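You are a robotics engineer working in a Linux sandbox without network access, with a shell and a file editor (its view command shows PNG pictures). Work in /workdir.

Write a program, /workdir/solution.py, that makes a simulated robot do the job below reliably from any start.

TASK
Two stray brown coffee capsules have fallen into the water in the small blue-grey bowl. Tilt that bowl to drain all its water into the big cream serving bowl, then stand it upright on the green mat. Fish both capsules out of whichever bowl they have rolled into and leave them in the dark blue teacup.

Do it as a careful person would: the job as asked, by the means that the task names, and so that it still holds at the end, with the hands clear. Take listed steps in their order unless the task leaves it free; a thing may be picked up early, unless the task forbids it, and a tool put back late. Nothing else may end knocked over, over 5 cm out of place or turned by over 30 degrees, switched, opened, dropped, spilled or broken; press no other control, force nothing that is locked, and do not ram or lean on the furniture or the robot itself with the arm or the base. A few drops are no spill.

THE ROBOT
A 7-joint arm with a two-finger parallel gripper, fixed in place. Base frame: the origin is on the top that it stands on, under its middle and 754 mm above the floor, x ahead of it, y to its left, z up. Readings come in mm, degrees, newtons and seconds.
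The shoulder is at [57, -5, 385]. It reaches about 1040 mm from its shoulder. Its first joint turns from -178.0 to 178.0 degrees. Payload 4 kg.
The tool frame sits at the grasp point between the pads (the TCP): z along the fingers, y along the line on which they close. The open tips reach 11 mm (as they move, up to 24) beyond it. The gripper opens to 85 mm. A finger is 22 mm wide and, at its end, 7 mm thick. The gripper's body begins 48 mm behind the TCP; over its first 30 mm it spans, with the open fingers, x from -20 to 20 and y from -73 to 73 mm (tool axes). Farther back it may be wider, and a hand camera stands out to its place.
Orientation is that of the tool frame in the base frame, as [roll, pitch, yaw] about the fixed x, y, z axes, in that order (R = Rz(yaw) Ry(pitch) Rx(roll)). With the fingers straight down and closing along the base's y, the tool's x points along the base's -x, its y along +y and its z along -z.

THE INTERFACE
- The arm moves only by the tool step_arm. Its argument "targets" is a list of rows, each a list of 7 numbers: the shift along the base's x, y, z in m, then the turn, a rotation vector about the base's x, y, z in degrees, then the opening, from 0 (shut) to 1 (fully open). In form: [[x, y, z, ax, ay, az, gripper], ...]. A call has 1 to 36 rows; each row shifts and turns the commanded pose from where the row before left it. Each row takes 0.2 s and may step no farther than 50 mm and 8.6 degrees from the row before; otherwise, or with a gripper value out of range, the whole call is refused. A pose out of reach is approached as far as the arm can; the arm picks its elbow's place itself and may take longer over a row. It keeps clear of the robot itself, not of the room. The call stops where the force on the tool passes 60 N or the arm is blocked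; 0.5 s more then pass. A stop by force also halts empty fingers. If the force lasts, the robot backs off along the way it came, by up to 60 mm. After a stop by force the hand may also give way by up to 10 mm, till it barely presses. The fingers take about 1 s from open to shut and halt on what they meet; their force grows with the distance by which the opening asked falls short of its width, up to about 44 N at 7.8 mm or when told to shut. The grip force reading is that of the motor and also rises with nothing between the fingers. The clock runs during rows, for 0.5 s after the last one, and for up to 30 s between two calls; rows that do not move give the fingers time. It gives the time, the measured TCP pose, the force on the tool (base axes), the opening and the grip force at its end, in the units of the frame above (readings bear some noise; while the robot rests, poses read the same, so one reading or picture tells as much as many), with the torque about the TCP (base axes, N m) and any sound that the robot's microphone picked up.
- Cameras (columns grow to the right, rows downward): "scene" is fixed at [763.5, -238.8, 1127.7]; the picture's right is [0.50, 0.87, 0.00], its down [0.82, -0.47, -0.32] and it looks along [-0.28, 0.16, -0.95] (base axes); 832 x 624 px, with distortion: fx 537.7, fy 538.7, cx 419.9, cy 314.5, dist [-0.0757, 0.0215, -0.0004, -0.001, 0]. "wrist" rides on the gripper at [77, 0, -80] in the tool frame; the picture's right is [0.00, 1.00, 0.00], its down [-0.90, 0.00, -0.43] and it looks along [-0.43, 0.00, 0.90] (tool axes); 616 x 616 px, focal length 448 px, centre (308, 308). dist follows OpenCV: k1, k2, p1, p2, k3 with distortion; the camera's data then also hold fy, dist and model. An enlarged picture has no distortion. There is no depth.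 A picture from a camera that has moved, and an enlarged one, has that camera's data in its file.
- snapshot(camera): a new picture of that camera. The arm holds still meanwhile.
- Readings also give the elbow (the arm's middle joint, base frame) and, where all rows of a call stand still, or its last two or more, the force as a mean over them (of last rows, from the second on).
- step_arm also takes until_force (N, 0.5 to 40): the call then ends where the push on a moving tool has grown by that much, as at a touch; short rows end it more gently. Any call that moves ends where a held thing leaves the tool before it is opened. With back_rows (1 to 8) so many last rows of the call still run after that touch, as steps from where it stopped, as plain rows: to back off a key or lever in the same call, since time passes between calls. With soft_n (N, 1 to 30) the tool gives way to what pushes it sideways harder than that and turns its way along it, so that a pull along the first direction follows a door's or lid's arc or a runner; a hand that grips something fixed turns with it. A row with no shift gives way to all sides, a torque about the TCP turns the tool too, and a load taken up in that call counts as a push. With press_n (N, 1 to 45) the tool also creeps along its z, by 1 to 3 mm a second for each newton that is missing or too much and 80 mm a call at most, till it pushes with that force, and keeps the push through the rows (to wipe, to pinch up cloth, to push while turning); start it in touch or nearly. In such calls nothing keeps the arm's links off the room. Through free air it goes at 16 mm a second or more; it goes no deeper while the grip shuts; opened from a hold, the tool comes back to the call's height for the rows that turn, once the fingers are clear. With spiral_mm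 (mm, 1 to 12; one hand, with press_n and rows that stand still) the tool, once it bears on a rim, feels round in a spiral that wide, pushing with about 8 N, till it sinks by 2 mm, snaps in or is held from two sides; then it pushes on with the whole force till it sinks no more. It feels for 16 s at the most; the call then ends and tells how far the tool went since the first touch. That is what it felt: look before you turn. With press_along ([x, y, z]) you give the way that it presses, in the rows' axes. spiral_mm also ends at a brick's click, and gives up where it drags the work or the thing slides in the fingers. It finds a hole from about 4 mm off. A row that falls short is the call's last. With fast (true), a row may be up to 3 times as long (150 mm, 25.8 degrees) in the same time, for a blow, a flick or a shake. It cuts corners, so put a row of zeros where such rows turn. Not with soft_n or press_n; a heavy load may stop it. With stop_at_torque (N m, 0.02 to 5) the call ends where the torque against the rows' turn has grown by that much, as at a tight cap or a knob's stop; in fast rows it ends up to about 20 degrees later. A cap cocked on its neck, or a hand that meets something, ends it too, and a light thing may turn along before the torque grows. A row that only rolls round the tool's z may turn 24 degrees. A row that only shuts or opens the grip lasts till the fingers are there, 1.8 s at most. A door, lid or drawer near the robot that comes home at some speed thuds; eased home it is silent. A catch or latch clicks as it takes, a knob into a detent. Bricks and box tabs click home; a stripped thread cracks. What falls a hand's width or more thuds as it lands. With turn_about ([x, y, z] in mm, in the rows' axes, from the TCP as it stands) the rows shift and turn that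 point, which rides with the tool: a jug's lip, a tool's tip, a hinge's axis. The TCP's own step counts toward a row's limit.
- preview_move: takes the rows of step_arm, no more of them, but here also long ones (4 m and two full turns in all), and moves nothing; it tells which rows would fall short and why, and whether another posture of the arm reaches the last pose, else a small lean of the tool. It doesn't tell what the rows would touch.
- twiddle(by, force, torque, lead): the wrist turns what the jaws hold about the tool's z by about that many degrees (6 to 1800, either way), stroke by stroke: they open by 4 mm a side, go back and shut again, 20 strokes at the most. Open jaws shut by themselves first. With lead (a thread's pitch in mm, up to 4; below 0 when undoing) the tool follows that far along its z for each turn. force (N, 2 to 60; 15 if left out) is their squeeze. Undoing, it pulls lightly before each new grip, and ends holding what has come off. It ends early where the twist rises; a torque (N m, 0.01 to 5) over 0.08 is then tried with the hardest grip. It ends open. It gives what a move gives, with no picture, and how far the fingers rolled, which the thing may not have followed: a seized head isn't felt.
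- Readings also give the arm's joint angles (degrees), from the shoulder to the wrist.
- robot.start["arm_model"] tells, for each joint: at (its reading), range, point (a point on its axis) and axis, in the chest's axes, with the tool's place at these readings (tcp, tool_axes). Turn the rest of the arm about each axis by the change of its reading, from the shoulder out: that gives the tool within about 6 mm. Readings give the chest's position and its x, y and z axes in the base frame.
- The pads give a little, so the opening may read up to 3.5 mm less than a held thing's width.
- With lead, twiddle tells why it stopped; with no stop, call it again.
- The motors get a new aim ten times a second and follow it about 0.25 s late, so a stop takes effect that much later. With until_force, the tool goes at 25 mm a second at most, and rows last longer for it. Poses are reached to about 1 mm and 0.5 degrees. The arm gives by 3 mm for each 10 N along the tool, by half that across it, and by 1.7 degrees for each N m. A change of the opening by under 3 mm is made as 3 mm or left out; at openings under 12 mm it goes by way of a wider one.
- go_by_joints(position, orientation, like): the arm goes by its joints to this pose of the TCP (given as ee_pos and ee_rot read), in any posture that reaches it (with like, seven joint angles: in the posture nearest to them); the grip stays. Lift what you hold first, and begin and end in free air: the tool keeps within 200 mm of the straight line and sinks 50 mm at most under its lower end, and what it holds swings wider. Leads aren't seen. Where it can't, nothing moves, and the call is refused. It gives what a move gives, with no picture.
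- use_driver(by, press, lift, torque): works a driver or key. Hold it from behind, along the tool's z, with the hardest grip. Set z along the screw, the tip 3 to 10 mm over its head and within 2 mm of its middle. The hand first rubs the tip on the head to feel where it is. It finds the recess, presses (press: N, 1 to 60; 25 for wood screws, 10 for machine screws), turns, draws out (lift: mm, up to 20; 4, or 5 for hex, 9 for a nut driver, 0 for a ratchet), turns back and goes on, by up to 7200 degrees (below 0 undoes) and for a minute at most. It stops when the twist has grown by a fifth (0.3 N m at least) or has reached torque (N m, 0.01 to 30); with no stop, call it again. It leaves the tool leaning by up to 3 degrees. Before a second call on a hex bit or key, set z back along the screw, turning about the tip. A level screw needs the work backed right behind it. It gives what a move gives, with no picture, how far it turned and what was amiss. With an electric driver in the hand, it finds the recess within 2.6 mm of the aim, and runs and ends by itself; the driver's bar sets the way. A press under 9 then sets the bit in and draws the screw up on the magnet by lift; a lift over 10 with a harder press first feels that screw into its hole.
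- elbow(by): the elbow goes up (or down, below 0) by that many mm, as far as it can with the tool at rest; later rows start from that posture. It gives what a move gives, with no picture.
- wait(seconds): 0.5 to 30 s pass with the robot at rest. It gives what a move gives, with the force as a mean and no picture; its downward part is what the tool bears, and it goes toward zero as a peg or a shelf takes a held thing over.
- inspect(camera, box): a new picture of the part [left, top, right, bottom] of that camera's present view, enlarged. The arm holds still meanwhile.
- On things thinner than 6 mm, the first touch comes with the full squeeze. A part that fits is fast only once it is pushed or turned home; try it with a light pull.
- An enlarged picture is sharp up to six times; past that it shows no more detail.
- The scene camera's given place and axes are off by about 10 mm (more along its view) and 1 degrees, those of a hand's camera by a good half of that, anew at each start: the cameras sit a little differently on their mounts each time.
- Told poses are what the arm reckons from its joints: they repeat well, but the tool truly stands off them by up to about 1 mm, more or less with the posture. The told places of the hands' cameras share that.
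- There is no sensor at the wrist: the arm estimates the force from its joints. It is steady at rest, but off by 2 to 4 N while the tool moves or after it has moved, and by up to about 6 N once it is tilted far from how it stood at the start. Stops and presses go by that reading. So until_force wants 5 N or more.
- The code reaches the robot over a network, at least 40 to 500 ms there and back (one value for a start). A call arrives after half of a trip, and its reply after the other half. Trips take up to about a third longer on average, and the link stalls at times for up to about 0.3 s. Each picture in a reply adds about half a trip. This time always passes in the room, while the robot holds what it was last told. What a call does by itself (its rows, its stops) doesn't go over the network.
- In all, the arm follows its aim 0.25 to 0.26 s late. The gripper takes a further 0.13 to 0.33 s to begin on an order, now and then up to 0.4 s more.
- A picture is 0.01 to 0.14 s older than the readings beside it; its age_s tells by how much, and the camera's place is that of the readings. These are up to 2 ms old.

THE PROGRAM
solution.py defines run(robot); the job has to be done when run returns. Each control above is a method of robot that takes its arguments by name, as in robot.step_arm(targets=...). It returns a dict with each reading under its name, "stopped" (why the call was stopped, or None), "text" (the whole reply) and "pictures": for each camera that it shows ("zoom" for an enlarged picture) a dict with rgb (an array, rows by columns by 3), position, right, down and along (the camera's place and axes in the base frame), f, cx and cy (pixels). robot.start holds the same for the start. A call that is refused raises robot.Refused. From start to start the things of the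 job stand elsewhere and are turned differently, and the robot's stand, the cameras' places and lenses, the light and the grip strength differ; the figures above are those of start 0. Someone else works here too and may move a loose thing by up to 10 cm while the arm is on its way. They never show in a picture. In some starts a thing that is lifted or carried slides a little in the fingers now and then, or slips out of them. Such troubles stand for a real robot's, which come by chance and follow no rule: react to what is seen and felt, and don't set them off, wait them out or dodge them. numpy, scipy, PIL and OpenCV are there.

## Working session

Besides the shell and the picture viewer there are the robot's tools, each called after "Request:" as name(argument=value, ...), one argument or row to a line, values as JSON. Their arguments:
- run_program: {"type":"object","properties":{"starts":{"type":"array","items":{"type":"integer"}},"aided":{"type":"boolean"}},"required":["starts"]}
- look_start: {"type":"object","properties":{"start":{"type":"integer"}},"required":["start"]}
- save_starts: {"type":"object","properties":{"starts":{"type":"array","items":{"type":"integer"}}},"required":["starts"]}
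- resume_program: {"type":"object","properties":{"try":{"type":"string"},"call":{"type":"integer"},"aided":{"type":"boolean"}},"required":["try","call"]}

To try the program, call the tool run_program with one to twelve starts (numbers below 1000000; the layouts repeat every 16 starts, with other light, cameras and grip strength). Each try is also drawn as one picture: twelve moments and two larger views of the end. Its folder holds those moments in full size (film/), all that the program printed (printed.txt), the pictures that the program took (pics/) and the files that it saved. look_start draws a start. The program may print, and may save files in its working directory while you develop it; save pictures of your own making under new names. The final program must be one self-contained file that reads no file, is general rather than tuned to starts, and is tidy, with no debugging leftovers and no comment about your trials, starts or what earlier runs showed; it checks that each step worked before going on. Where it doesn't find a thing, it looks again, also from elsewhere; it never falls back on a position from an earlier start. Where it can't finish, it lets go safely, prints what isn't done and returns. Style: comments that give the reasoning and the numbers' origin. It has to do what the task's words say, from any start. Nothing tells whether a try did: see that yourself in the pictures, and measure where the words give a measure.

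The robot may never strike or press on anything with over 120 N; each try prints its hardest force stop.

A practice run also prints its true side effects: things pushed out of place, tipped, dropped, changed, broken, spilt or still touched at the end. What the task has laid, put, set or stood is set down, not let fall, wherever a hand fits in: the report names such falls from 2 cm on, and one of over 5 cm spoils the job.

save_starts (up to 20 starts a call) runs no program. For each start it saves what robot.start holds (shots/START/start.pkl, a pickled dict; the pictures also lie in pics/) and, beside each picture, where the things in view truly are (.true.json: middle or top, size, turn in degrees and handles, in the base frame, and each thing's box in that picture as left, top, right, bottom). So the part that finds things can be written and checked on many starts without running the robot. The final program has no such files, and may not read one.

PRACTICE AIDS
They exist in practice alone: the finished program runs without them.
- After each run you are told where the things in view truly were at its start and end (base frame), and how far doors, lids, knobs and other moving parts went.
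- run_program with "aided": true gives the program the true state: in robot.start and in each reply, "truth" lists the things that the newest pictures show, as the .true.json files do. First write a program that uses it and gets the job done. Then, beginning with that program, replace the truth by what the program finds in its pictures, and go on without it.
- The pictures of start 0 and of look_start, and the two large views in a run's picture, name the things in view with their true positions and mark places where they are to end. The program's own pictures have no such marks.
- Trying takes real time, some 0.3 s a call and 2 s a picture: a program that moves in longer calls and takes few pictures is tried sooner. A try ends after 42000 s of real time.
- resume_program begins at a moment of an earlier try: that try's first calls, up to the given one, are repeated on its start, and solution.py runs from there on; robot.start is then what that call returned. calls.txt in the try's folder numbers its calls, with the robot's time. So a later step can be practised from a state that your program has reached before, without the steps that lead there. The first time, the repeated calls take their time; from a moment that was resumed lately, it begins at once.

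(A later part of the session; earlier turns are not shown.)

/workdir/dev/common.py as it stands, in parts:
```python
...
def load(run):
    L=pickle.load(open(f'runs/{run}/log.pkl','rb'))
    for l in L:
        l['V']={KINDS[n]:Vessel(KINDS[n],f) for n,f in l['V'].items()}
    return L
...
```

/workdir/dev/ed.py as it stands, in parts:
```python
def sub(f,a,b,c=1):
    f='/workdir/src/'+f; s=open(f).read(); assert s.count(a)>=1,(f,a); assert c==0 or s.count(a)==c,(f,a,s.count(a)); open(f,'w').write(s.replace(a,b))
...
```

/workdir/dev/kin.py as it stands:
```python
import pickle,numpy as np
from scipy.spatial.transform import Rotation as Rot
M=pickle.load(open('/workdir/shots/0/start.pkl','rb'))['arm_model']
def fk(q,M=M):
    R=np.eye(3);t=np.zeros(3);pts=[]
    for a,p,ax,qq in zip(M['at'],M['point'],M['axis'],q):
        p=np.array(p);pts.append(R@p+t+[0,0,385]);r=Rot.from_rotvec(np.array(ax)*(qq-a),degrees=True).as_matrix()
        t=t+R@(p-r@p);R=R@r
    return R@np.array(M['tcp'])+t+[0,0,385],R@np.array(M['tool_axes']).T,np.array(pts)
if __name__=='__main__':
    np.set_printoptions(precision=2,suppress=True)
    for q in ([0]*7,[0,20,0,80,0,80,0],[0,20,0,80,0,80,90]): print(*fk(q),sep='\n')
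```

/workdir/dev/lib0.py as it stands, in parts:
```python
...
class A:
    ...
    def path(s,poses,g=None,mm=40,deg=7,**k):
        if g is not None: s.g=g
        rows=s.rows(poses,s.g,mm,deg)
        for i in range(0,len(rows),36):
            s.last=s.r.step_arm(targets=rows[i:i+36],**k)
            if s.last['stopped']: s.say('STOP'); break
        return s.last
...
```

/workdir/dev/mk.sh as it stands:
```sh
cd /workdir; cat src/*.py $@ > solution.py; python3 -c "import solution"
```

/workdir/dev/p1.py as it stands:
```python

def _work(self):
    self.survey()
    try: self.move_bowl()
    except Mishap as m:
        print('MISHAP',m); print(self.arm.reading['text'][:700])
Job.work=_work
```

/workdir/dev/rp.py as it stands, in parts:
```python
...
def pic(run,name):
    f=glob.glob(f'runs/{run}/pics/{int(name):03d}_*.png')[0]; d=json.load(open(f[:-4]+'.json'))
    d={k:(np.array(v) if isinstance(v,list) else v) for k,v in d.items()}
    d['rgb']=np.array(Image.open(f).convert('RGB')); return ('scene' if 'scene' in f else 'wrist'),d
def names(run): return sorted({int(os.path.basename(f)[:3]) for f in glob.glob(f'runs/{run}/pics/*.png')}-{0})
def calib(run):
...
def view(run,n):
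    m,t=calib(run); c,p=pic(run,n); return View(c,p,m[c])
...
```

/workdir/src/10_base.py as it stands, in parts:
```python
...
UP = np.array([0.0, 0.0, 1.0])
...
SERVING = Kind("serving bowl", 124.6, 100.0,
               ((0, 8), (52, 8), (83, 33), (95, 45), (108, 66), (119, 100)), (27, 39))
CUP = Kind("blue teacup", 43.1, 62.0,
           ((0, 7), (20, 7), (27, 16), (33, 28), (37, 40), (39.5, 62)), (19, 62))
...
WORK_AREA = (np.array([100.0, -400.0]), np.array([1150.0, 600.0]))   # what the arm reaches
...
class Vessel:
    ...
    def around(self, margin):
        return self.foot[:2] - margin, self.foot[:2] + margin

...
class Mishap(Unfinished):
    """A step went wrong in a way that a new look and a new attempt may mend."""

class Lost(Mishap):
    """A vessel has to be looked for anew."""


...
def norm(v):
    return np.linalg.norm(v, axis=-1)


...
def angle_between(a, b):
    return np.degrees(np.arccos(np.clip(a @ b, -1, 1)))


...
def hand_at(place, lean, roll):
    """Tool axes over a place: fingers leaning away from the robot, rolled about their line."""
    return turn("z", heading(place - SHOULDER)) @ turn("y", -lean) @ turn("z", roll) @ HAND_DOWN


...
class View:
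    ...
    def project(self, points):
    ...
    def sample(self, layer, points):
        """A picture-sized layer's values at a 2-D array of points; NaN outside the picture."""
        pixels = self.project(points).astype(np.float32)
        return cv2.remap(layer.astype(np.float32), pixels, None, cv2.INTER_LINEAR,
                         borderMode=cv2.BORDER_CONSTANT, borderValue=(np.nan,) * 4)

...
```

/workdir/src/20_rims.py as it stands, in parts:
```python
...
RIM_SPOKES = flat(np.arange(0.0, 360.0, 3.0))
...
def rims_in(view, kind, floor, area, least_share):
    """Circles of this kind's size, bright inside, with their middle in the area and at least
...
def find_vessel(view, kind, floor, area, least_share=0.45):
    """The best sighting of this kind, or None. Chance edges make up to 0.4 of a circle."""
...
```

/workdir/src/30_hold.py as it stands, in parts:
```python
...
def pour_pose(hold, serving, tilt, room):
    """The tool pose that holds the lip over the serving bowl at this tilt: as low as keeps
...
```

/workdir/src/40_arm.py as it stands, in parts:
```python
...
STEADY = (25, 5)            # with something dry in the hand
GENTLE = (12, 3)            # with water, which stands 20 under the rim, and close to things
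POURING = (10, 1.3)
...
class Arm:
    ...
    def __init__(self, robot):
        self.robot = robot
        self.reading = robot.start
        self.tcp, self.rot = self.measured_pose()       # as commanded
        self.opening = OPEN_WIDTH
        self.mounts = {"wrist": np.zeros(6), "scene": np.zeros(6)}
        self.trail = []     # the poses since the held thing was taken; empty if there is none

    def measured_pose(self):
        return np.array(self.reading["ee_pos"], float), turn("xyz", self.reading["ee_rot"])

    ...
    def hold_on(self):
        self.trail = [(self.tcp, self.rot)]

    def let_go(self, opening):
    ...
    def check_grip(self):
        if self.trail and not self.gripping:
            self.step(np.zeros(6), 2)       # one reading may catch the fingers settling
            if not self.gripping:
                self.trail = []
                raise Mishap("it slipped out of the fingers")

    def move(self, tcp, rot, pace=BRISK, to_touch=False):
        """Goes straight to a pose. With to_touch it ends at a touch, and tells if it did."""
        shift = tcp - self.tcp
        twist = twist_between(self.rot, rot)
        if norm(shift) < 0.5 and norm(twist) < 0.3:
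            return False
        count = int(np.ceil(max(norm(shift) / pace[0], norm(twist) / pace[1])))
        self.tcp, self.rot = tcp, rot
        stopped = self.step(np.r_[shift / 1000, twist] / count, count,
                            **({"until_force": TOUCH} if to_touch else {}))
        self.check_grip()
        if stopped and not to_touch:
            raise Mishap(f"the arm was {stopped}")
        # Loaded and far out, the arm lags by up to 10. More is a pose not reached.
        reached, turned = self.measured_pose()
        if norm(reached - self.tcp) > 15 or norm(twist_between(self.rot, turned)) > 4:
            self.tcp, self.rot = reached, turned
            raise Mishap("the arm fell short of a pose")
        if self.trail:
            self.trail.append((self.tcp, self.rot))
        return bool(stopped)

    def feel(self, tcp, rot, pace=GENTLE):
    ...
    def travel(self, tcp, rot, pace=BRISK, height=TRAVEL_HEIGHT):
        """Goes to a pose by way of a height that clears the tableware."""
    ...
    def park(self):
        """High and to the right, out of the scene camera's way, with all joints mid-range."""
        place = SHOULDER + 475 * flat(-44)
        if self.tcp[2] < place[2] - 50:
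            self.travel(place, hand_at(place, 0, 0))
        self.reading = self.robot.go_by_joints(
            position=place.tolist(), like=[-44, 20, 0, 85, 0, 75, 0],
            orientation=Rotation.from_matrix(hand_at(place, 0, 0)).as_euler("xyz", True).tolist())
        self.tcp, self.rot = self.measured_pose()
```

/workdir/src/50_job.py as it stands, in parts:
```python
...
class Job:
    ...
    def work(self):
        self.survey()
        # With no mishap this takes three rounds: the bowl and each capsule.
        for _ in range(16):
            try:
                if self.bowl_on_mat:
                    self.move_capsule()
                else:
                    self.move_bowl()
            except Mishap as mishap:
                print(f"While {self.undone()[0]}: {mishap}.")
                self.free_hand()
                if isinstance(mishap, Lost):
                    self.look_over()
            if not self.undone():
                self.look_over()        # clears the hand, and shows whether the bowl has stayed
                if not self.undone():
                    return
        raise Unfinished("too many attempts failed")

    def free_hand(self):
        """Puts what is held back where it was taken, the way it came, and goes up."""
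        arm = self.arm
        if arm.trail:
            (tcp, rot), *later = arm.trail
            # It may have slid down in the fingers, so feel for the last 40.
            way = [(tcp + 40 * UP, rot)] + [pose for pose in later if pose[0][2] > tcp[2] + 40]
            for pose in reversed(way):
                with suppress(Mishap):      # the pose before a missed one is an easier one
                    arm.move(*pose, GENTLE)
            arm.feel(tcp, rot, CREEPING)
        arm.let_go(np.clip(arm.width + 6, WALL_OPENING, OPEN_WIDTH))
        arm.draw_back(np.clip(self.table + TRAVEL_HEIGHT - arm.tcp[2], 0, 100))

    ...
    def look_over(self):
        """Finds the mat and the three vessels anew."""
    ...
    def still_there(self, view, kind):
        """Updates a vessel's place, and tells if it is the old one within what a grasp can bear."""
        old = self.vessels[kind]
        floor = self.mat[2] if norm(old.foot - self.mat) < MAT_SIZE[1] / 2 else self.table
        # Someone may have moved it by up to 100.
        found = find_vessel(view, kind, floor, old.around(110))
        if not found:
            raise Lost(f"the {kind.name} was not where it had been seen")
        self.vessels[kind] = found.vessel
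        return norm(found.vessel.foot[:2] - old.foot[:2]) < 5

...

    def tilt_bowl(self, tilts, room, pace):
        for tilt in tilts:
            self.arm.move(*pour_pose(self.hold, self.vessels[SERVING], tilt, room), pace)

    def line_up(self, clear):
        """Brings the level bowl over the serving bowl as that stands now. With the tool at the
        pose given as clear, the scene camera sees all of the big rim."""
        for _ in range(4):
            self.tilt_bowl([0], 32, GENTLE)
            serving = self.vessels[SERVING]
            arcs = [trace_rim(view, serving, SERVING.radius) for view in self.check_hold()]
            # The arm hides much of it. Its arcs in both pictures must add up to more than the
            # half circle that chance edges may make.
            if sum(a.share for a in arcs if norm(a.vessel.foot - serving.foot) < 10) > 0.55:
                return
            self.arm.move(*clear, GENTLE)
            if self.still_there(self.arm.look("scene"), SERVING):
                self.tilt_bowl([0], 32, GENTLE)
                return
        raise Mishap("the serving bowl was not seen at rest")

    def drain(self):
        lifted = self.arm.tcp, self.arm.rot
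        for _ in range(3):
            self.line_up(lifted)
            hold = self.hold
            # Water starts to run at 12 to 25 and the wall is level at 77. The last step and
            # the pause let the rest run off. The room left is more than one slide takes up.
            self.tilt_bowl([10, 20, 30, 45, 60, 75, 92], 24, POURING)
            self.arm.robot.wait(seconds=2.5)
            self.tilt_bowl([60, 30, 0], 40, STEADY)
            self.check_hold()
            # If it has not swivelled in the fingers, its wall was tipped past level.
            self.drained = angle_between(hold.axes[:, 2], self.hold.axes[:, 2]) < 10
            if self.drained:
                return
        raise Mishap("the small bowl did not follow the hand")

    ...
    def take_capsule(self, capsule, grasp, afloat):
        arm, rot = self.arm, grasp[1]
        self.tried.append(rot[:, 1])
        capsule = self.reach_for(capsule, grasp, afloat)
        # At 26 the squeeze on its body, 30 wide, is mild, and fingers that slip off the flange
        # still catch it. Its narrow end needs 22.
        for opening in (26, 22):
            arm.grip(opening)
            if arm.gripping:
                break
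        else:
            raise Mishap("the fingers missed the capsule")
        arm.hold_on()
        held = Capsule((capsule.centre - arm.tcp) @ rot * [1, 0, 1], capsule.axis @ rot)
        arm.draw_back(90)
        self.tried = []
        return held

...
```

View /workdir/dev/a.png

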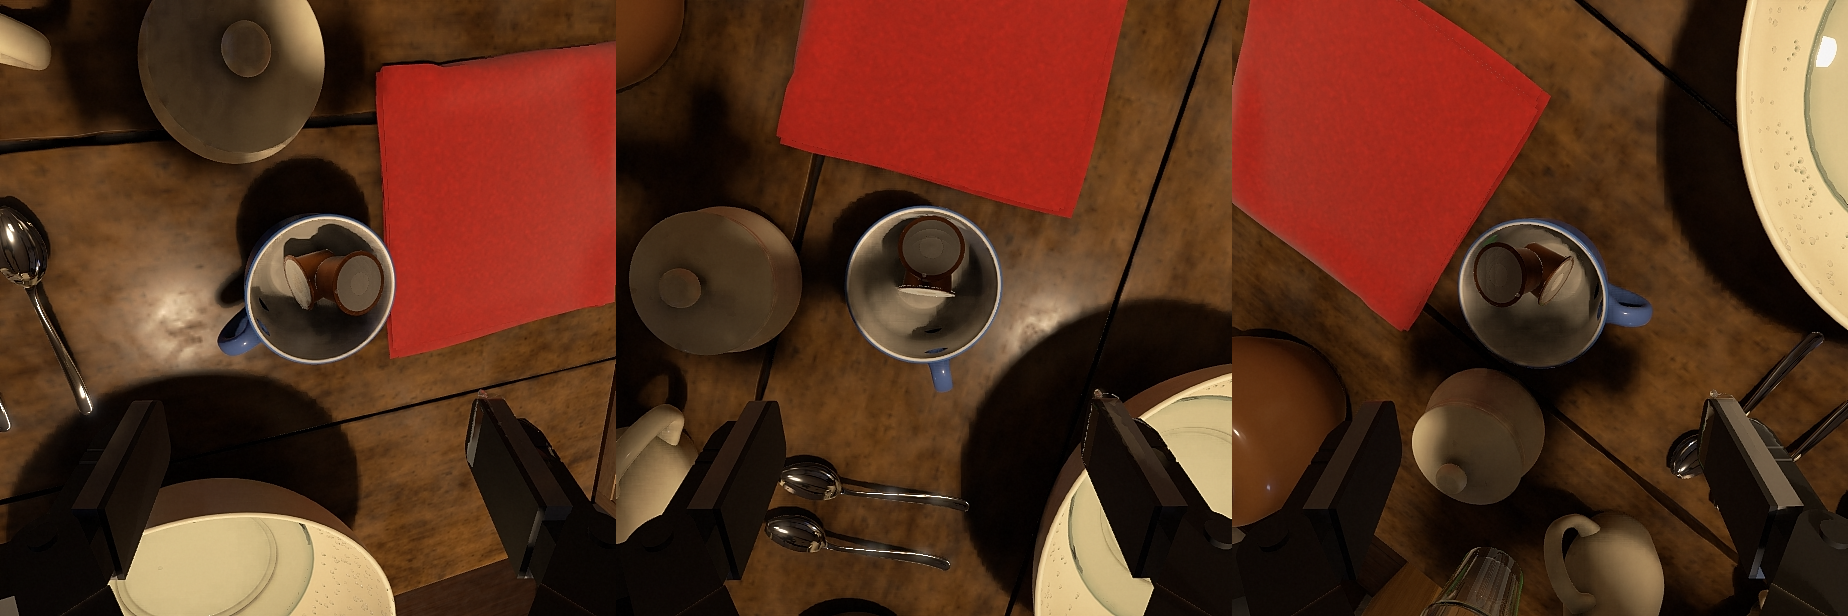

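```bash
cd /workdir && cat dev/ed.py && cat > /tmp/e.py <<'E'
exec(open('dev/ed.py').read())
sub('10_base.py','''class Lost(Mishap):
    """A vessel has to be looked for anew."""''','''class FellShort(Mishap):
    """The arm met nothing, but could not reach a pose from the posture that it was in."""''')
sub('40_arm.py','''        self.trail = []     # the poses since the held thing was taken; empty if there is none
''','''        self.trail = []     # poses and joint angles since the held thing, if any, was taken
''')
sub('40_arm.py','''        self.trail = [(self.tcp, self.rot)]
''','''        self.trail = [(self.tcp, self.rot, self.reading["joint angles"])]
''')
sub('40_arm.py','''            raise Mishap("the arm fell short of a pose")
        if self.trail:
            self.trail.append((self.tcp, self.rot))
        return bool(stopped)
''','''            raise FellShort("the arm fell short of a pose")
        if self.trail:
            self.trail.append((self.tcp, self.rot, self.reading["joint angles"]))
        return bool(stopped)

    def move_by_joints(self, tcp, rot, posture):
        self.reading = self.robot.go_by_joints(
            position=tcp.tolist(), like=[float(angle) for angle in posture],
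            orientation=Rotation.from_matrix(rot).as_euler("xyz", degrees=True).tolist())
        self.tcp, self.rot = self.measured_pose()
        self.check_grip()
        if self.reading["stopped"]:
            raise Mishap(f"the arm was {self.reading['stopped']}")

    def retrace(self, moves, offset):
        """Undoes the last short moves, through the same postures. Where the wrist has passed
        through straight, going back by poses alone may leave it bent the other way."""
        for _ in range(moves):
            self.trail.pop()
            tcp, rot, posture = self.trail[-1]
            self.move_by_joints(tcp + offset, rot, posture)
''')
sub('40_arm.py','''            self.travel(place, hand_at(place, 0, 0))
        self.reading = self.robot.go_by_joints(
            position=place.tolist(), like=[-44, 20, 0, 85, 0, 75, 0],
            orientation=Rotation.from_matrix(hand_at(place, 0, 0)).as_euler("xyz", True).tolist())
        self.tcp, self.rot = self.measured_pose()
''','''            with suppress(FellShort):       # an awkward posture is what going by joints mends
                self.travel(place, hand_at(place, 0, 0))
        self.move_by_joints(place, hand_at(place, 0, 0), [-44, 20, 0, 85, 0, 75, 0])
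''')
sub('50_job.py','''                if isinstance(mishap, Lost):
                    self.look_over()
''','''                self.look_over()
''')
sub('50_job.py','''            (tcp, rot), *later = arm.trail
''','''            (tcp, rot), *later = [stage[:2] for stage in arm.trail]
''')
sub('50_job.py','raise Lost(f','raise Mishap(f')
sub('50_job.py','''    def tilt_bowl(self, tilts, room, pace):
        for tilt in tilts:
            self.arm.move(*pour_pose(self.hold, self.vessels[SERVING], tilt, room), pace)
''','''    def tilt_bowl(self, tilt, room, pace):
        self.arm.move(*pour_pose(self.hold, self.vessels[SERVING], tilt, room), pace)
''')
s=open('src/50_job.py').read().replace('self.tilt_bowl([0], 32, GENTLE)','self.tilt_bowl(0, 32, GENTLE)'); open('src/50_job.py','w').write(s)
sub('50_job.py','''            self.tilt_bowl([10, 20, 30, 45, 60, 75, 92], 24, POURING)
            self.arm.robot.wait(seconds=2.5)
            self.tilt_bowl([60, 30, 0], 40, STEADY)
''','''            tilts = 10, 20, 30, 45, 60, 75, 92
            for tilt in tilts:
                self.tilt_bowl(tilt, 24, POURING)
            self.arm.robot.wait(seconds=2.5)
            self.arm.retrace(len(tilts), 15 * UP)       # higher, for it may have slid meanwhile
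''')
sub('50_job.py','''            raise Mishap("the fingers missed the capsule")
''','''            raise Mishap("the fingers missed the capsule")
        if arm.width > 42:      # its longest diagonal is 40.6
            raise Mishap("the fingers caught more than one capsule")
''')
E
python3 /tmp/e.py; cat dev/hook.py; sh dev/mk.sh dev/hook.py dev/p1.py
```

```text
def sub(f,a,b,c=1):
    f='/workdir/src/'+f; s=open(f).read(); assert s.count(a)>=1,(f,a); assert c==0 or s.count(a)==c,(f,a,s.count(a)); open(f,'w').write(s.replace(a,b))
def between(f,a,b,new):
    f='/workdir/src/'+f; s=open(f).read(); i=s.index(a); j=s.index(b,i) if b else len(s); open(f,'w').write(s[:i]+new+s[j:])


# ---- dev hook
import pickle, time, traceback, sys
np.set_printoptions(precision=1, suppress=True, linewidth=200)
class Spy:
    def __init__(s, r): s.r=r; s.start=r.start; s.Refused=r.Refused; s.log=[]; s.last=r.start; s.lines=[]; s.cpu=time.process_time()
    def __getattr__(s, n):
        def f(**k):
            dt=time.process_time()-s.cpu
            out=getattr(s.r,n)(**k)
            fr=sys._getframe(1); who=[]; job=None
            while fr:
                o=fr.f_locals.get('self')
                if isinstance(o,Job): who.append(fr.f_code.co_name); job=o
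                fr=fr.f_back
            who='<'.join(who[:2])
            if 'ee_pos' in out: s.last=out
            if out.get('pictures'):
                s.log.append(dict(name=who,cam=k['camera'],pic=dict(list(out['pictures'].values())[0]),p=np.array(s.last['ee_pos']),R=turn('xyz',s.last['ee_rot']),truth=out.get('truth'),w=s.last['grip_width'],
                    mounts=dict(job.arm.mounts),table=job.table,V={k.name:v.foot for k,v in job.vessels.items()},mat=job.mat,call=len(s.lines)+1))
                s.lines.append(f"{len(s.lines)+1} {who} cpu{dt:.1f} PIC#{len(s.log)-1} {k['camera']} "+' '.join(f"{x['name'][:7]}{x['centre']}/{x['tilt']}" for x in out.get('truth') or [] if x['name'][:7] in ('washing','serving','coffee ','teacup')).replace('.0','').replace(', ',','))
            else:
                t=k.get('targets')
                s.lines.append(f"{len(s.lines)+1} {who} cpu{dt:.1f} {n[:4]} {len(t) if t else ''} t{out['time_s']:.0f} {np.array(out['ee_pos'])} {np.round(out['ee_rot']).astype(int)} F{np.array(out['contact_force'])} ask{t[0][6]*85 if t else -1:.0f} w{out['grip_width']} f{out['finger_force']} q{np.round(out['joint angles']).astype(int)} {out['stopped'] or ''} {out.get('sound') or ''}")
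            s.cpu=time.process_time()
            return out
        return f
_run=run
def run(robot):
    s=Spy(robot)
    try: _run(s)
    except Exception: print(traceback.format_exc()[-600:])
    pickle.dump(s.log,open('log.pkl','wb')); open('log.txt','w').write('\n'.join(s.lines)+'\n')
```

Request:
run_program(
  starts=[143,150],
)

```text
start 143: the program ran to its end; ended at 124 s after 69 calls; force stops 0; side effects: none; picture: runs/037_start143/film.png
truly, at the start (base frame, mm): washing-up bowl middle [416.0, -13.0, 25.0], turned -3.0 degrees; serving bowl middle [686.0, -15.0, 44.0], turned -3.0 degrees; table mat top [292.0, 243.0, 0.0], turned -3.0 degrees; coffee capsule middle [435.0, -14.0, 31.0], turned -19.0 degrees; teacup middle [767.0, 172.0, 25.0], turned 171.0 degrees; coffee capsule middle [396.0, -12.0, 31.0], turned 0.0 degrees
truly, at the end (base frame, mm): washing-up bowl middle [293.0, 243.0, 31.0], turned -84.0 degrees; serving bowl middle [686.0, -15.0, 44.0], turned -3.0 degrees; table mat top [292.0, 243.0, 0.0], turned -3.0 degrees; coffee capsule middle [289.0, 285.0, 20.0], turned -66.0 degrees; teacup middle [767.0, 172.0, 25.0], turned 171.0 degrees; coffee capsule middle [698.0, -55.0, 31.0], turned -112.0 degrees
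truly, parts that move: clip jar clasp turns from 0 (shut) to 140 (open) degrees: 0 at the start, 0 to 0 on the way, 0 at the end; clip jar lid turns from 0 (shut) to 215 (open) degrees: -0 at the start, -0 to -0 on the way, -0 at the end

start 150: the program ran to its end; ended at 127 s after 69 calls; force stops 0; side effects: none; picture: runs/037_start150/film.png
truly, at the start (base frame, mm): washing-up bowl middle [422.0, 39.0, 27.0], turned 4.0 degrees; serving bowl middle [719.0, 50.0, 47.0], turned 179.0 degrees; table mat top [271.0, 280.0, 3.0], turned 4.0 degrees; coffee capsule middle [441.0, 40.0, 31.0], turned -20.0 degrees; teacup middle [722.0, 296.0, 28.0], turned 3.0 degrees; coffee capsule middle [401.0, 38.0, 31.0], turned -9.0 degrees; teacup middle [471.0, 373.0, 28.0], turned -26.0 degrees; water jug middle [471.0, 528.0, 102.0], turned -6.0 degrees; blueberry middle [466.0, 258.0, 7.0], turned 84.0 degrees; redcurrant middle [490.0, 260.0, 6.0], turned 44.0 degrees; blueberry middle [479.0, 238.0, 7.0], turned -116.0 degrees; redcurrant middle [455.0, 237.0, 6.0], turned 124.0 degrees; blueberry middle [503.0, 240.0, 7.0], turned 4.0 degrees; blueberry middle [468.0, 217.0, 7.0], turned 164.0 degrees; berry dish middle [479.0, 238.0, 7.0], turned 4.0 degrees; redcurrant middle [492.0, 218.0, 6.0], turned -156.0 degrees
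truly, at the end (base frame, mm): washing-up bowl middle [275.0, 277.0, 33.0], turned -76.0 degrees; serving bowl middle [719.0, 50.0, 47.0], turned 179.0 degrees; table mat top [271.0, 280.0, 3.0], turned 4.0 degrees; coffee capsule middle [680.0, 91.0, 32.0], turned -88.0 degrees; teacup middle [722.0, 296.0, 28.0], turned 3.0 degrees; coffee capsule middle [738.0, 81.0, 32.0], turned -170.0 degrees
truly, parts that move: clip jar clasp turns from 0 (shut) to 140 (open) degrees: 0 at the start, 0 to 0 on the way, 0 at the end; clip jar lid turns from 0 (shut) to 215 (open) degrees: -0 at the start, -0 to -0 on the way, -0 at the end
```

```bash
cd /workdir && for s in 143 150; do sed -n 38,66p runs/037_start$s/log.txt | grep -v PIC | cut -c1-190 | sed 's/cpu[0-9.]* //'; done
```

```text
38 tilt_bowl<line_up step 22 t64 [649.3  81.7 167.3] [161  -1  64] F[-0.6 -0.1 -6.6] ask0 w6.5 f43.7 q[  0  47 -22  91  48  39  13]  
41 tilt_bowl<drain step 8 t66 [650.9  84.8 151.2] [161 -11  64] F[ 0.6  0.  -5.6] ask0 w6.5 f44.3 q[ -4  46 -22  98  50  24  10]  
42 tilt_bowl<drain step 8 t69 [652.1  84.1 151.2] [161 -20  64] F[-0.1  0.7 -6.1] ask0 w6.5 f43.8 q[ -9  46 -21 104  53   9   8]  
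43 tilt_bowl<drain step 8 t72 [649.8  82.5 147.2] [161 -31  64] F[ 1.5 -0.9 -4.1] ask0 w6.5 f43.8 q[-13  47 -17 109  54  -8   7]  
44 tilt_bowl<drain step 12 t75 [646.4  73.7 141.2] [160 -45  64] F[-0.3  0.  -2.4] ask0 w6.5 f43.7 q[-23  53 -19 113  54 -28  15]  
45 tilt_bowl<drain step 12 t78 [641.4  61.7 157. ] [160 -60  64] F[ 2.3  1.3 -1.7] ask0 w6.5 f43.6 q[-33  60 -22 114  64 -43  13]  
46 tilt_bowl<drain step 12 t82 [632.5  44.6 171.2] [159 -76  65] F[ 2.8  0.3 -3.8] ask0 w6.5 f43.7 q[-42  70 -24 112  75 -55  11]  
47 tilt_bowl<drain step 14 t85 [621.2  22.5 180.6] [ -11  -88 -125] F[ 4.3  2.2 -0.7] ask0 w6.5 f43.8 q[-49  82 -25 106  87 -68   7]  
48 drain<move_bowl wait  t88 [621.1  22.4 180.4] [ -10  -87 -125] F[ 4.3  2.1 -1.1] ask-1 w6.5 f43.6 q[-49  82 -25 106  87 -68   7]  
49 drain<move_bowl go_b  t90 [631.4  43.8 186.9] [160 -75  65] F[ 2.8 -1.7 -2.6] ask-1 w6.5 f43.4 q[-43  68 -24 113  75 -54  10]  
50 drain<move_bowl go_b  t91 [638.9  60.  172.4] [160 -60  64] F[ 2.1 -0.7 -1.1] ask-1 w6.5 f43.7 q[-34  58 -22 115  64 -42  12]  
51 drain<move_bowl go_b  t93 [645.7  72.7 156. ] [161 -46  64] F[ 0.  -1.5 -2.7] ask-1 w6.5 f43.9 q[-25  52 -21 114  56 -26  12]  
52 drain<move_bowl go_b  t94 [649.5  80.3 163.3] [161 -31  64] F[ 0.6 -0.1 -3.5] ask-1 w6.5 f44.0 q[-16  46 -22 109  55  -4   8]  
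53 drain<move_bowl go_b  t96 [650.6  82.6 166.4] [161 -21  64] F[ 2.6  0.  -3.1] ask-1 w6.5 f43.7 q[-11  44 -24 104  52  11   8]  
54 drain<move_bowl go_b  t98 [651.   82.8 167.1] [161 -10  64] F[ 0.6 -0.2 -3.2] ask-1 w6.5 f43.0 q[ -6  45 -25  97  50  26  11]  
55 drain<move_bowl go_b  t99 [648.4  80.3 182.7] [161   0  64] F[ 1.3  0.9 -4.8] ask-1 w6.5 f43.5 q[  0  46 -23  91  47  40  15]  
58 carry<stand_bowl step 16 t104 [434.3  61.5 165.6] [161   0 -14] F[ 2.6  1.2 -3.2] ask0 w6.5 f43.5 q[ 18  38  -4 109  24  48 -54]  
59 carry<stand_bowl step 15 t107 [369.  251.8 171.9] [161   0 -84] F[ 2.3  0.9 -3.2] ask0 w6.5 f43.9 q[  33   41    1   98  -11   59 -109]  
62 carry<stand_bowl step 9 t110 [368.4 252.2  62.9] [161   0 -84] F[ 1.8  2.1 -1.8] ask0 w6.5 f43.9 q[  33   54    1   98  -13   46 -106]  
63 carry<stand_bowl step 17 t113 [369.2 251.9  38.6] [161   0 -84] F[ 2.1  0.8 -0.9] ask0 w6.5 f43.6 q[  33   57    1   98  -13   43 -105] stopped in row 12: the force on the tool cha
64 stand_bowl<move_bowl step 1 t114 [368.8 251.3  38.7] [161   0 -84] F[2.2 1.1 1.3] ask34 w34.0 f0.0 q[  33   57    1   98  -13   43 -105]  
65 stand_bowl<move_bowl step 4 t117 [400.3 255.2 132.1] [161   0 -84] F[1.3 1.2 2. ] ask34 w34.0 f0.0 q[  32   48    3   92  -12   58 -106]  
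66 overviews<look_over step 2 t118 [399.8 255.  179.6] [161   0 -84] F[ 1.5  1.4 -1.8] ask34 w34.0 f0.0 q[  33   43    3   91  -11   64 -107]  
38 tilt_bowl<line_up step 22 t68 [671.7 139.  173.8] [165   0  70] F[-0.8 -0.7 -8.2] ask0 w4.1 f25.9 q[  1  52 -30  78  45  50  22]  
41 tilt_bowl<drain step 7 t70 [671.7 139.6 159.6] [166  -8  69] F[-1.  -0.4 -7.8] ask0 w4.1 f26.5 q[ -4  52 -32  85  45  38  21]  
42 tilt_bowl<drain step 8 t73 [671.1 138.3 159.1] [166 -18  69] F[-2.3  1.5 -6.2] ask0 w4.1 f25.9 q[-12  52 -36  91  45  26  23]  
43 tilt_bowl<drain step 8 t75 [670.1 135.9 154.8] [166 -29  69] F[-2.8 -0.3 -6.5] ask0 w4.1 f25.6 q[-20  54 -39  97  46  14  25]  
44 tilt_bowl<drain step 12 t78 [666.3 126.3 146.2] [166 -44  69] F[-2.4 -1.4 -3.5] ask0 w4.1 f26.4 q[-34  64 -48 102  50   1  30]  
45 tilt_bowl<drain step 12 t82 [660.5 112.7 157.7] [166 -58  69] F[-0.4  0.1 -2.1] ask0 w4.1 f26.1 q[-48  80 -62 104  57   1  37]  
46 tilt_bowl<drain step 12 t85 [655.9  95.1 169.9] [166 -74  69] F[-0.8 -0.8 -5.5] ask0 w4.1 f26.8 q[-60 105 -80 102  61  15  52]  
47 tilt_bowl<drain step 14 t89 [647.2  74.3 176.5] [-31 -89 -94] F[-0.7 -0.1 -3. ] ask0 w4.1 f26.2 q[-66 125 -90  95  40  27  83]  
48 drain<move_bowl wait  t92 [647.1  74.4 176.6] [-31 -89 -94] F[-0.7 -0.1 -3. ] ask-1 w4.1 f25.7 q[-66 125 -90  95  40  27  83]  
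49 drain<move_bowl go_b  t94 [655.7  95.2 186.1] [167 -74  68] F[-0.8 -1.3 -3.4] ask-1 w4.1 f25.8 q[-60 102 -80 102  55  14  55]  
50 drain<move_bowl go_b  t96 [661.8 111.7 174.1] [166 -58  69] F[-1.  -1.  -3.5] ask-1 w4.1 f26.2 q[-49  79 -64 104  55   3  39]  
51 drain<move_bowl go_b  t98 [667.1 126.  160.7] [166 -43  69] F[-0.6  0.1 -2.9] ask-1 w4.1 f25.5 q[-34  63 -49 102  49   3  31]  
52 drain<move_bowl go_b  t99 [670.1 134.5 169.1] [166 -29  69] F[-0.2 -0.5 -4.3] ask-1 w4.1 f26.0 q[-22  54 -42  97  45  17  25]  
53 drain<move_bowl go_b  t100 [671.8 137.8 173.9] [166 -19  69] F[-1.9 -0.1 -3.7] ask-1 w4.1 f25.7 q[-13  51 -38  91  45  28  23]  
54 drain<move_bowl go_b  t102 [672.1 139.8 175.5] [166  -9  69] F[-1.5  0.8 -3.4] ask-1 w4.1 f25.7 q[ -5  51 -33  84  43  40  23]  
55 drain<move_bowl go_b  t103 [672.1 139.5 189.6] [165  -1  69] F[-0.4 -1.7 -4.5] ask-1 w4.1 f26.0 q[  1  51 -31  78  43  51  24]  
58 carry<stand_bowl step 16 t108 [427.6 115.9 172.6] [166   0  -7] F[-0.3  0.8 -5. ] ask0 w4.1 f26.2 q[ 20  36 -10 109  24  47 -54]  
59 carry<stand_bowl step 15 t111 [346.4 303.2 178.5] [166   0 -77] F[-1.9  0.4 -3.2] ask0 w4.1 f25.0 q[  40   40   -3   98   -6   55 -114]  
62 carry<stand_bowl step 9 t114 [349.4 299.4  74.8] [166   0 -77] F[-1.9  0.5 -2.5] ask0 w4.1 f25.8 q[  40   51   -2   99   -7   43 -112]  
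63 carry<stand_bowl step 17 t118 [349.6 299.4  46.7] [166   0 -77] F[-2.7 -0.3 -1.2] ask0 w4.1 f26.1 q[  40   55   -2   99   -7   40 -112] stopped in row 14: the force on the tool cha
64 stand_bowl<move_bowl step 1 t119 [349.6 299.4  46.7] [166   0 -77] F[-2.6  0.2  0.4] ask34 w34.0 f0.1 q[  40   55   -2   99   -7   40 -112]  
65 stand_bowl<move_bowl step 5 t120 [372.8 305.4 143.8] [166   0 -77] F[-1.8 -1.  -0.9] ask34 w34.0 f0.1 q[  39   45   -1   94   -7   54 -112]  
66 overviews<look_over step 1 t121 [373.5 305.2 180.8] [166   0 -77] F[ 0.8  0.7 -1.6] ask34 w34.0 f0.1 q[  39   42   -1   92   -7   59 -113]  
```

```bash
cd /workdir && cat > dev/u18.py <<'E'
exec(open('dev/kin.py').read().split("if __name__")[0])
import glob,re
np.set_printoptions(precision=0,suppress=True,linewidth=200)
print(M['range'])
for f in sorted(glob.glob('runs/*/log.txt')):
    best=None
    for l in open(f):
        m=re.search(r' q\[([-\d\s]+)\]',l)
        if m:
            q=list(map(int,m.group(1).split())); p=fk(q)[2]
            if best is None or p[3][2]<best[0][3][2]: best=(p,q,l.split()[:2])
    if best: print(f[5:-8],best[2][0],best[2][1][:16],best[1],best[0][3],best[0][5])
E
python3 dev/u18.py | tail -70
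```

```text
[[-175.0, 175.0], [-126.0, 126.0], [-175.0, 175.0], [2.0, 145.0], [-175.0, 175.0], [-117.0, 117.0], [-175.0, 175.0]]
009_start0 37 drain<move_bowl [-4, 73, -23, 28, 31, 72, 47] [460. -34. 510.] [768.   9. 464.]
009_start3 58 drain<move_bowl [-74, 126, -91, 94, 35, 29, 89] [ 143. -334.  143.] [ 442. -237.  166.]
010_start0 46 free_hand<work [-4, 73, -22, 28, 30, 72, 47] [460. -34. 510.] [769.   6. 463.]
010_start3 55 drain<move_bowl [-74, 126, -91, 95, 36, 29, 88] [ 143. -334.  143.] [ 440. -233.  169.]
012_start0 319 drain<move_bowl [-57, 124, -105, 62, 18, 43, 110] [ 241. -303.  155.] [ 555. -297.  137.]
012_start2 44 free_hand [-8, 77, -35, 29, 30, 64, 69] [464. -63. 483.] [770. -12. 427.]
012_start5 71 drain<move_bowl [-70, 126, -83, 84, 0, 40, 124] [ 167. -327.  143.] [ 462. -228.   98.]
012_start6 262 drain<move_bowl [-65, 126, -73, 79, -22, 53, 145] [ 196. -316.  143.] [ 465. -190.   39.]
013_start10 77 tilt_bowl<drain [-57, 124, -96, 83, 29, 32, 94] [ 242. -302.  155.] [ 530. -179.  166.]
013_start2 47 tilt_bowl<drain [-54, 121, -101, 69, 24, 34, 97] [ 263. -302.  174.] [ 571. -238.  169.]
013_start5 47 tilt_bowl<drain [-68, 124, -92, 91, 34, 30, 88] [ 181. -331.  155.] [ 474. -218.  173.]
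013_start7 47 tilt_bowl<drain [-69, 122, -96, 81, 31, 32, 90] [ 177. -341.  167.] [ 487. -288.  174.]
014_start0 47 tilt_bowl<drain [-61, 119, -98, 70, 23, 34, 96] [ 229. -331.  187.] [ 541. -292.  176.]
014_start11 47 tilt_bowl<drain [-76, 125, -88, 99, 38, 28, 85] [ 133. -341.  149.] [ 424. -224.  174.]
014_start12 47 tilt_bowl<drain [-69, 126, -91, 90, 28, 30, 95] [ 172. -326.  143.] [ 468. -220.  153.]
014_start7 47 tilt_bowl<drain [-68, 123, -98, 80, 31, 33, 91] [ 182. -335.  161.] [ 492. -288.  173.]
016_start1 63 tilt_bowl<drain [-80, 125, -90, 93, 34, 30, 89] [ 109. -345.  149.] [ 416. -281.  164.]
016_start11 47 tilt_bowl<drain [-76, 126, -89, 100, 39, 28, 85] [ 132. -337.  143.] [ 422. -220.  176.]
016_start13 47 tilt_bowl<drain [-71, 125, -90, 95, 35, 28, 88] [ 162. -333.  149.] [ 452. -213.  170.]
016_start14 47 tilt_bowl<drain [-71, 124, -91, 94, 35, 28, 87] [ 163. -337.  155.] [ 456. -224.  177.]
016_start15 47 tilt_bowl<drain [-77, 126, -88, 100, 40, 28, 84] [ 126. -338.  143.] [ 417. -223.  172.]
016_start4 47 tilt_bowl<drain [-45, 120, -101, 69, 25, 36, 96] [ 311. -269.  180.] [ 605. -157.  178.]
016_start6 47 tilt_bowl<drain [-66, 125, -90, 94, 37, 28, 86] [ 191. -323.  149.] [ 472. -182.  167.]
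016_start9 61 tilt_bowl<drain [-64, 123, -93, 90, 35, 29, 87] [ 205. -326.  161.] [ 493. -199.  181.]
017_start15 47 tilt_bowl<drain [-78, 126, -87, 100, 37, 28, 87] [ 120. -339.  143.] [ 413. -226.  167.]
017_start2 47 tilt_bowl<drain [-53, 120, -100, 68, 22, 34, 99] [ 271. -301.  180.] [ 578. -233.  171.]
017_start3 75 drain<move_bowl [-74, 124, -89, 95, 37, 28, 85] [ 146. -342.  155.] [ 441. -234.  171.]
017_start4 47 tilt_bowl<drain [-47, 119, -99, 70, 24, 35, 96] [ 304. -280.  187.] [ 598. -169.  181.]
018_start2 80 reach_for<take_c [-5, 85, -18, 34, 51, 34, -59] [477. -42. 424.] [755.  -6. 282.]
020_start103 42 put_in_cup<move_ [8, 76, 4, 34, -5, 54, 2] [465.  52. 486.] [759.  87. 379.]
024_start107 53 put_in_cup<move_ [12, 79, -11, 33, 12, 60, -4] [465.  80. 467.] [741. 179. 353.]
027_start10 47 tilt_bowl<drain [-58, 126, -95, 90, 42, 21, 82] [ 232. -298.  143.] [ 508. -150.  170.]
027_start114 47 tilt_bowl<drain [-53, 127, -108, 76, 46, 24, 82] [ 253. -280.  137.] [ 556. -203.  171.]
027_start117 47 tilt_bowl<drain [-51, 88, -38, 97, 93, -55, 1] [ 319. -331.  404.] [ 454. -183.  161.]
027_start8 88 put_in_cup<move_ [16, 83, -23, 26, 25, 66, -6] [463. 109. 439.] [730. 249. 350.]
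027_start9 47 tilt_bowl<drain [-51, 89, -43, 96, 98, -47, -3] [ 319. -331.  397.] [ 470. -172.  172.]
034_start143 47 tilt_bowl<drain [-48, 81, -24, 105, 87, -69, 6] [ 333. -313.  453.] [ 404. -198.  169.]
034_start149 47 tilt_bowl<drain [-58, 96, -51, 95, 107, -41, -6] [ 275. -360.  346.] [ 460. -188.  158.]
034_start150 47 tilt_bowl<drain [-49, 88, -38, 99, 95, -54, 1] [ 331. -322.  404.] [ 452. -162.  161.]
037_start143 47 tilt_bowl<drain [-49, 82, -25, 106, 87, -68, 7] [ 329. -318.  446.] [ 398. -194.  166.]
037_start150 47 tilt_bowl<drain [-66, 125, -90, 95, 40, 27, 83] [ 191. -323.  149.] [ 469. -178.  170.]
```

View /workdir/runs/037_start150/film.png

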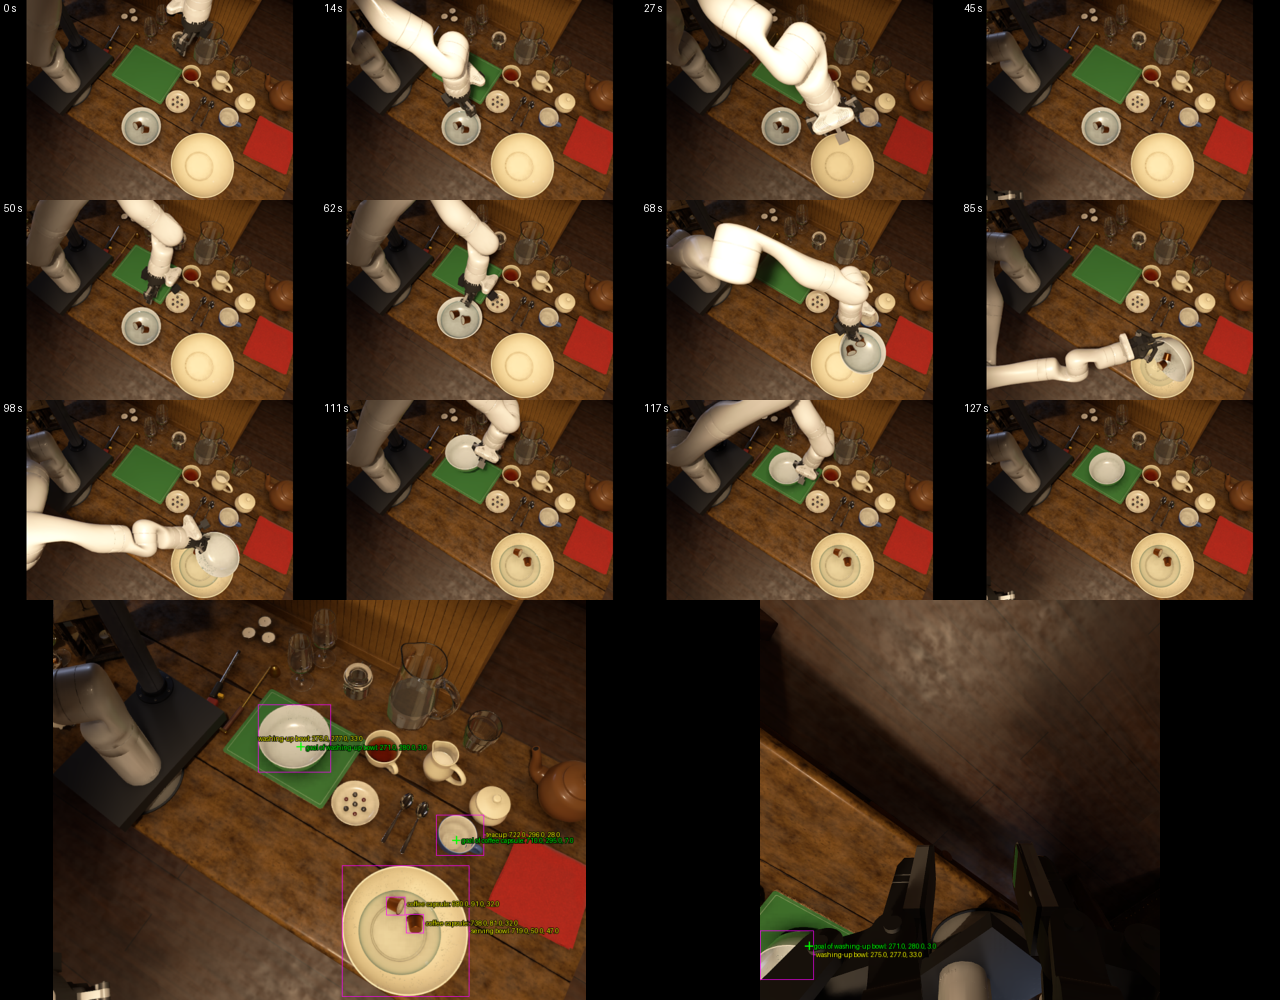

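```bash
cd /workdir && sh dev/mk.sh && head -25 dev/common.py && cat > dev/u19.py <<'E'
exec(open('dev/rp.py').read())
import warnings; warnings.simplefilter('ignore')
cv2.setNumThreads(1)
def ba(view,vessel,pc):
    sight = view.position - vessel.rim
    if angle_between(sight / norm(sight), UP) > 45: return None
    radii = vessel.kind.radius + np.arange(-5, 30)
    colours = view.sample(view.rgb, vessel.rim + RIM_SPOKES[:, None] * radii[:, None])
    white = np.nanpercentile(colours[:, :4], pc, axis=(0, 1)) + 1
    red, _, blue = np.moveaxis(colours * white[0] / white, 2, 0)
    return white, np.sum((blue > 1.6 * red + 10) * radii) * 2 * np.pi / len(RIM_SPOKES)
runs=[os.path.basename(d) for d in sorted(glob.glob('runs/*_start1[0-9][0-9]')) if not os.path.exists(d+'/log.txt') and len(glob.glob(d+'/pics/*.png'))>35]
runs=runs[int(sys.argv[1])::2]; out=[]
for run in runs:
    try:
        m,t=calib(run); N=names(run); k=[n for n in N if pic(run,n)[0]=='scene'][1]
        cup=find_vessel(view(run,k),CUP,t,WORK_AREA,.75).vessel
    except Exception as e: print(run,e); continue
    for n in N:
        v=view(run,n); p=v.project(cup.rim)
        if not (0<p[0]<v.rgb.shape[1] and 0<p[1]<v.rgb.shape[0]): continue
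        for s in rims_in(v,CUP,t,cup.around(210),.45):
            r=[ba(v,s.vessel,pc) for pc in (50,75)]
            if r[0]: out.append((run,n,norm(s.vessel.foot-cup.foot),s.share,r))
pickle.dump(out,open(f'/tmp/blue{sys.argv[1]}.pkl','wb')); print(len(runs),len(out))
E
export OMP_NUM_THREADS=1; (python3 dev/u19.py 0 & python3 dev/u19.py 1; wait)
```

```text
import glob,pickle,json,time,sys,warnings
exec(''.join(open(f).read() for f in sorted(glob.glob('/workdir/src/*.py'))))
np.set_printoptions(precision=1,suppress=True,linewidth=200)
Z6=np.zeros(6); find_vessel.__defaults__=(WORK_AREA,.45)
def load5(s):
    L={l['name']:l for l in pickle.load(open(f'runs/005_start{s}/log.pkl','rb'))}
    import os
    fn=f'dev/cal5_{s}.pkl'
    if not os.path.exists(fn):
        sv=View('scene',L['scene0']['pic'],Z6); S=[find_vessel(sv,k,-5) for k in (SMALL,SERVING,CUP)]; O=list(S)
        for i in range(8):
            v=View('wrist',L[f'v{i}']['pic'],Z6)
            O+=[f for g in S if (f:=find_vessel(v,g.vessel.kind,-5,(g.vessel.foot[:2]-70,g.vessel.foot[:2]+70),.6))]
        m,t,V,w=calibrate(O); print('cal',m,t,[v.foot for v in V.values()],w)
        pickle.dump((m,t,[V[k].foot for k in (SMALL,SERVING,CUP)]),open(fn,'wb'))
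    m,t,F=pickle.load(open(fn,'rb'))
    return L,m,t,{k:Vessel(k,f) for k,f in zip((SMALL,SERVING,CUP),F)}
def draw(v,caps,P,half=75,size=300):
    u=v.project(P); h=half*v.focal[0]/norm(P-v.position); k=size/2/h
    M=np.array([[k,0,size/2-k*u[0]],[0,k,size/2-k*u[1]]]); im=cv2.warpAffine(np.ascontiguousarray(v.picture['rgb'][:,:,::-1]),M,(size,size),flags=cv2.INTER_CUBIC)
    for c in caps:
        e1=np.cross(c.axis,[.3,.5,.81]); e1/=norm(e1); e2=np.cross(c.axis,e1); ring=RIM_SPOKES[:,:1]*e1+RIM_SPOKES[:,1:2]*e2
        for t,r,col in ((13.5,18.5,(0,255,0)),(-13.5,11.8,(255,255,0))):
            q=(v.project(c.centre+t*c.axis+r*ring)-u)*k+size/2; cv2.polylines(im,[np.round(q*8).astype('i4')],True,col,1,cv2.LINE_AA,3)
    return im
27 925
019_start100 'NoneType' object has no attribute 'vessel'
28 1060
```

```bash
cd /workdir && cat > /tmp/a.py <<'E'
import pickle,numpy as np
np.set_printoptions(precision=1,suppress=True,linewidth=200)
O=sum((pickle.load(open(f'/tmp/blue{i}.pkl','rb')) for i in (0,1)),[])
for j,pc in enumerate((50,75)):
    T=[(o[4][j][0][2]-.4*o[4][j][0][0],o[4][j][1],o[0],o[1],o[3]) for o in O if o[2]<6]
    F=[(o[4][j][0][2]-.4*o[4][j][0][0],o[4][j][1],o[0],o[1],o[3],o[2]) for o in O if o[2]>=6]
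    print(pc,len(T),len(F))
    print(' true lowest china',np.sort([t[0] for t in T])[:12]); print(' true lowest blue',np.sort([t[1] for t in T])[:12])
    G=sorted([f for f in F if f[1]>30],key=lambda f:-f[0]); print(' false w blue',len(G))
    for g in G[:40]: print('   ',round(g[0],1),round(g[1]),g[2],g[3],round(g[4],2),round(g[5]))
E
python3 /tmp/a.py | head -90
```

```text
50 1145 840
 true lowest china [ 9.2 10.4 10.9 11.  11.  11.  11.2 11.3 11.5 11.7 11.8 12.1]
 true lowest blue [0. 0. 0. 0. 0. 0. 0. 0. 0. 0. 0. 0.]
 false w blue 107
    59.2 48 025_start117 33 0.68 127
    58.1 155 031_start138 51 0.48 66
    57.2 196 033_start152 51 0.51 92
    52.1 63 028_start120 48 0.5 123
    46.7 127 025_start117 18 0.61 117
    41.7 33 029_start126 25 0.62 112
    36.7 37 028_start118 26 0.6 96
    35.9 84 030_start133 32 0.66 125
    34.7 40 030_start130 26 0.59 101
    31.8 63 019_start103 25 0.61 125
    31.4 203 033_start152 69 0.51 222
    30.7 165 030_start133 18 0.61 115
    29.8 115 019_start103 18 0.58 115
    29.7 107 028_start119 18 0.6 115
    29.7 84 019_start101 33 0.67 125
    29.4 73 033_start149 33 0.68 127
    29.1 44 031_start141 25 0.6 105
    29.1 59 025_start112 18 0.59 120
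    28.3 33 031_start134 26 0.59 96
    28.0 132 019_start101 25 0.62 122
    28.0 40 021_start110 26 0.62 112
    27.5 104 031_start135 18 0.59 115
    27.2 63 031_start135 26 0.61 126
    26.7 54 031_start140 25 0.6 92
    26.6 152 019_start101 18 0.63 113
    26.5 762 025_start117 87 0.52 73
    26.3 56 021_start108 25 0.61 92
    25.1 111 033_start149 25 0.6 125
    25.1 86 033_start151 19 0.58 116
    24.8 69 029_start128 18 0.59 119
    24.1 52 033_start151 26 0.61 126
    21.5 101 033_start144 18 0.59 117
    20.4 148 033_start149 18 0.62 117
    16.9 52 028_start118 129 0.6 114
    15.6 284 033_start144 48 0.47 75
    15.4 56 028_start118 184 0.54 114
    14.8 52 019_start102 188 0.57 114
    13.7 49 019_start102 117 0.57 114
    11.3 52 031_start134 167 0.76 115
    9.7 82 029_start125 107 0.53 115
75 1145 840
 true lowest china [16.8 18.8 20.8 21.2 21.3 21.3 21.7 22.  22.  22.1 22.1 22.7]
 true lowest blue [0. 0. 0. 0. 0. 0. 0. 0. 0. 0. 0. 0.]
 false w blue 76
    93.1 183 033_start152 51 0.51 92
    92.9 114 031_start138 51 0.48 66
    77.0 48 025_start117 33 0.68 127
    77.0 113 025_start117 18 0.61 117
    58.1 52 019_start103 25 0.61 125
    56.8 93 019_start103 18 0.58 115
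    54.3 86 028_start119 18 0.6 115
    53.6 48 025_start112 18 0.59 120
    51.6 149 030_start133 18 0.61 115
    51.4 120 033_start152 69 0.51 222
    51.3 94 031_start135 18 0.59 115
    49.0 55 031_start135 26 0.61 126
    48.3 77 030_start133 32 0.66 125
    45.5 69 033_start151 19 0.58 116
    45.5 138 019_start101 18 0.63 113
    45.2 48 033_start151 26 0.61 126
    44.8 59 029_start128 18 0.59 119
    44.7 35 031_start140 25 0.6 92
    43.9 45 021_start108 25 0.61 92
    43.8 132 019_start101 25 0.62 122
    43.4 91 033_start144 18 0.59 117
    40.5 80 019_start101 33 0.67 125
    40.4 34 028_start118 129 0.6 114
    39.9 108 033_start149 25 0.6 125
    39.1 73 033_start149 33 0.68 127
    35.4 137 033_start149 18 0.62 117
    35.2 45 019_start102 188 0.57 114
    33.6 37 028_start118 184 0.54 114
    32.0 37 019_start102 117 0.57 114
    31.1 80 025_start112 66 0.47 53
    28.4 89 021_start108 119 0.62 108
    28.0 89 029_start124 120 0.59 108
    27.8 92 031_start140 123 0.65 108
    27.2 89 029_start124 177 0.6 108
    26.4 99 031_start140 165 0.63 107
    26.1 69 028_start118 132 0.49 111
    23.9 89 021_start108 165 0.61 108
    21.8 58 031_start134 164 0.55 112
    21.0 62 031_start140 120 0.49 105
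    20.7 62 021_start108 122 0.53 105
```

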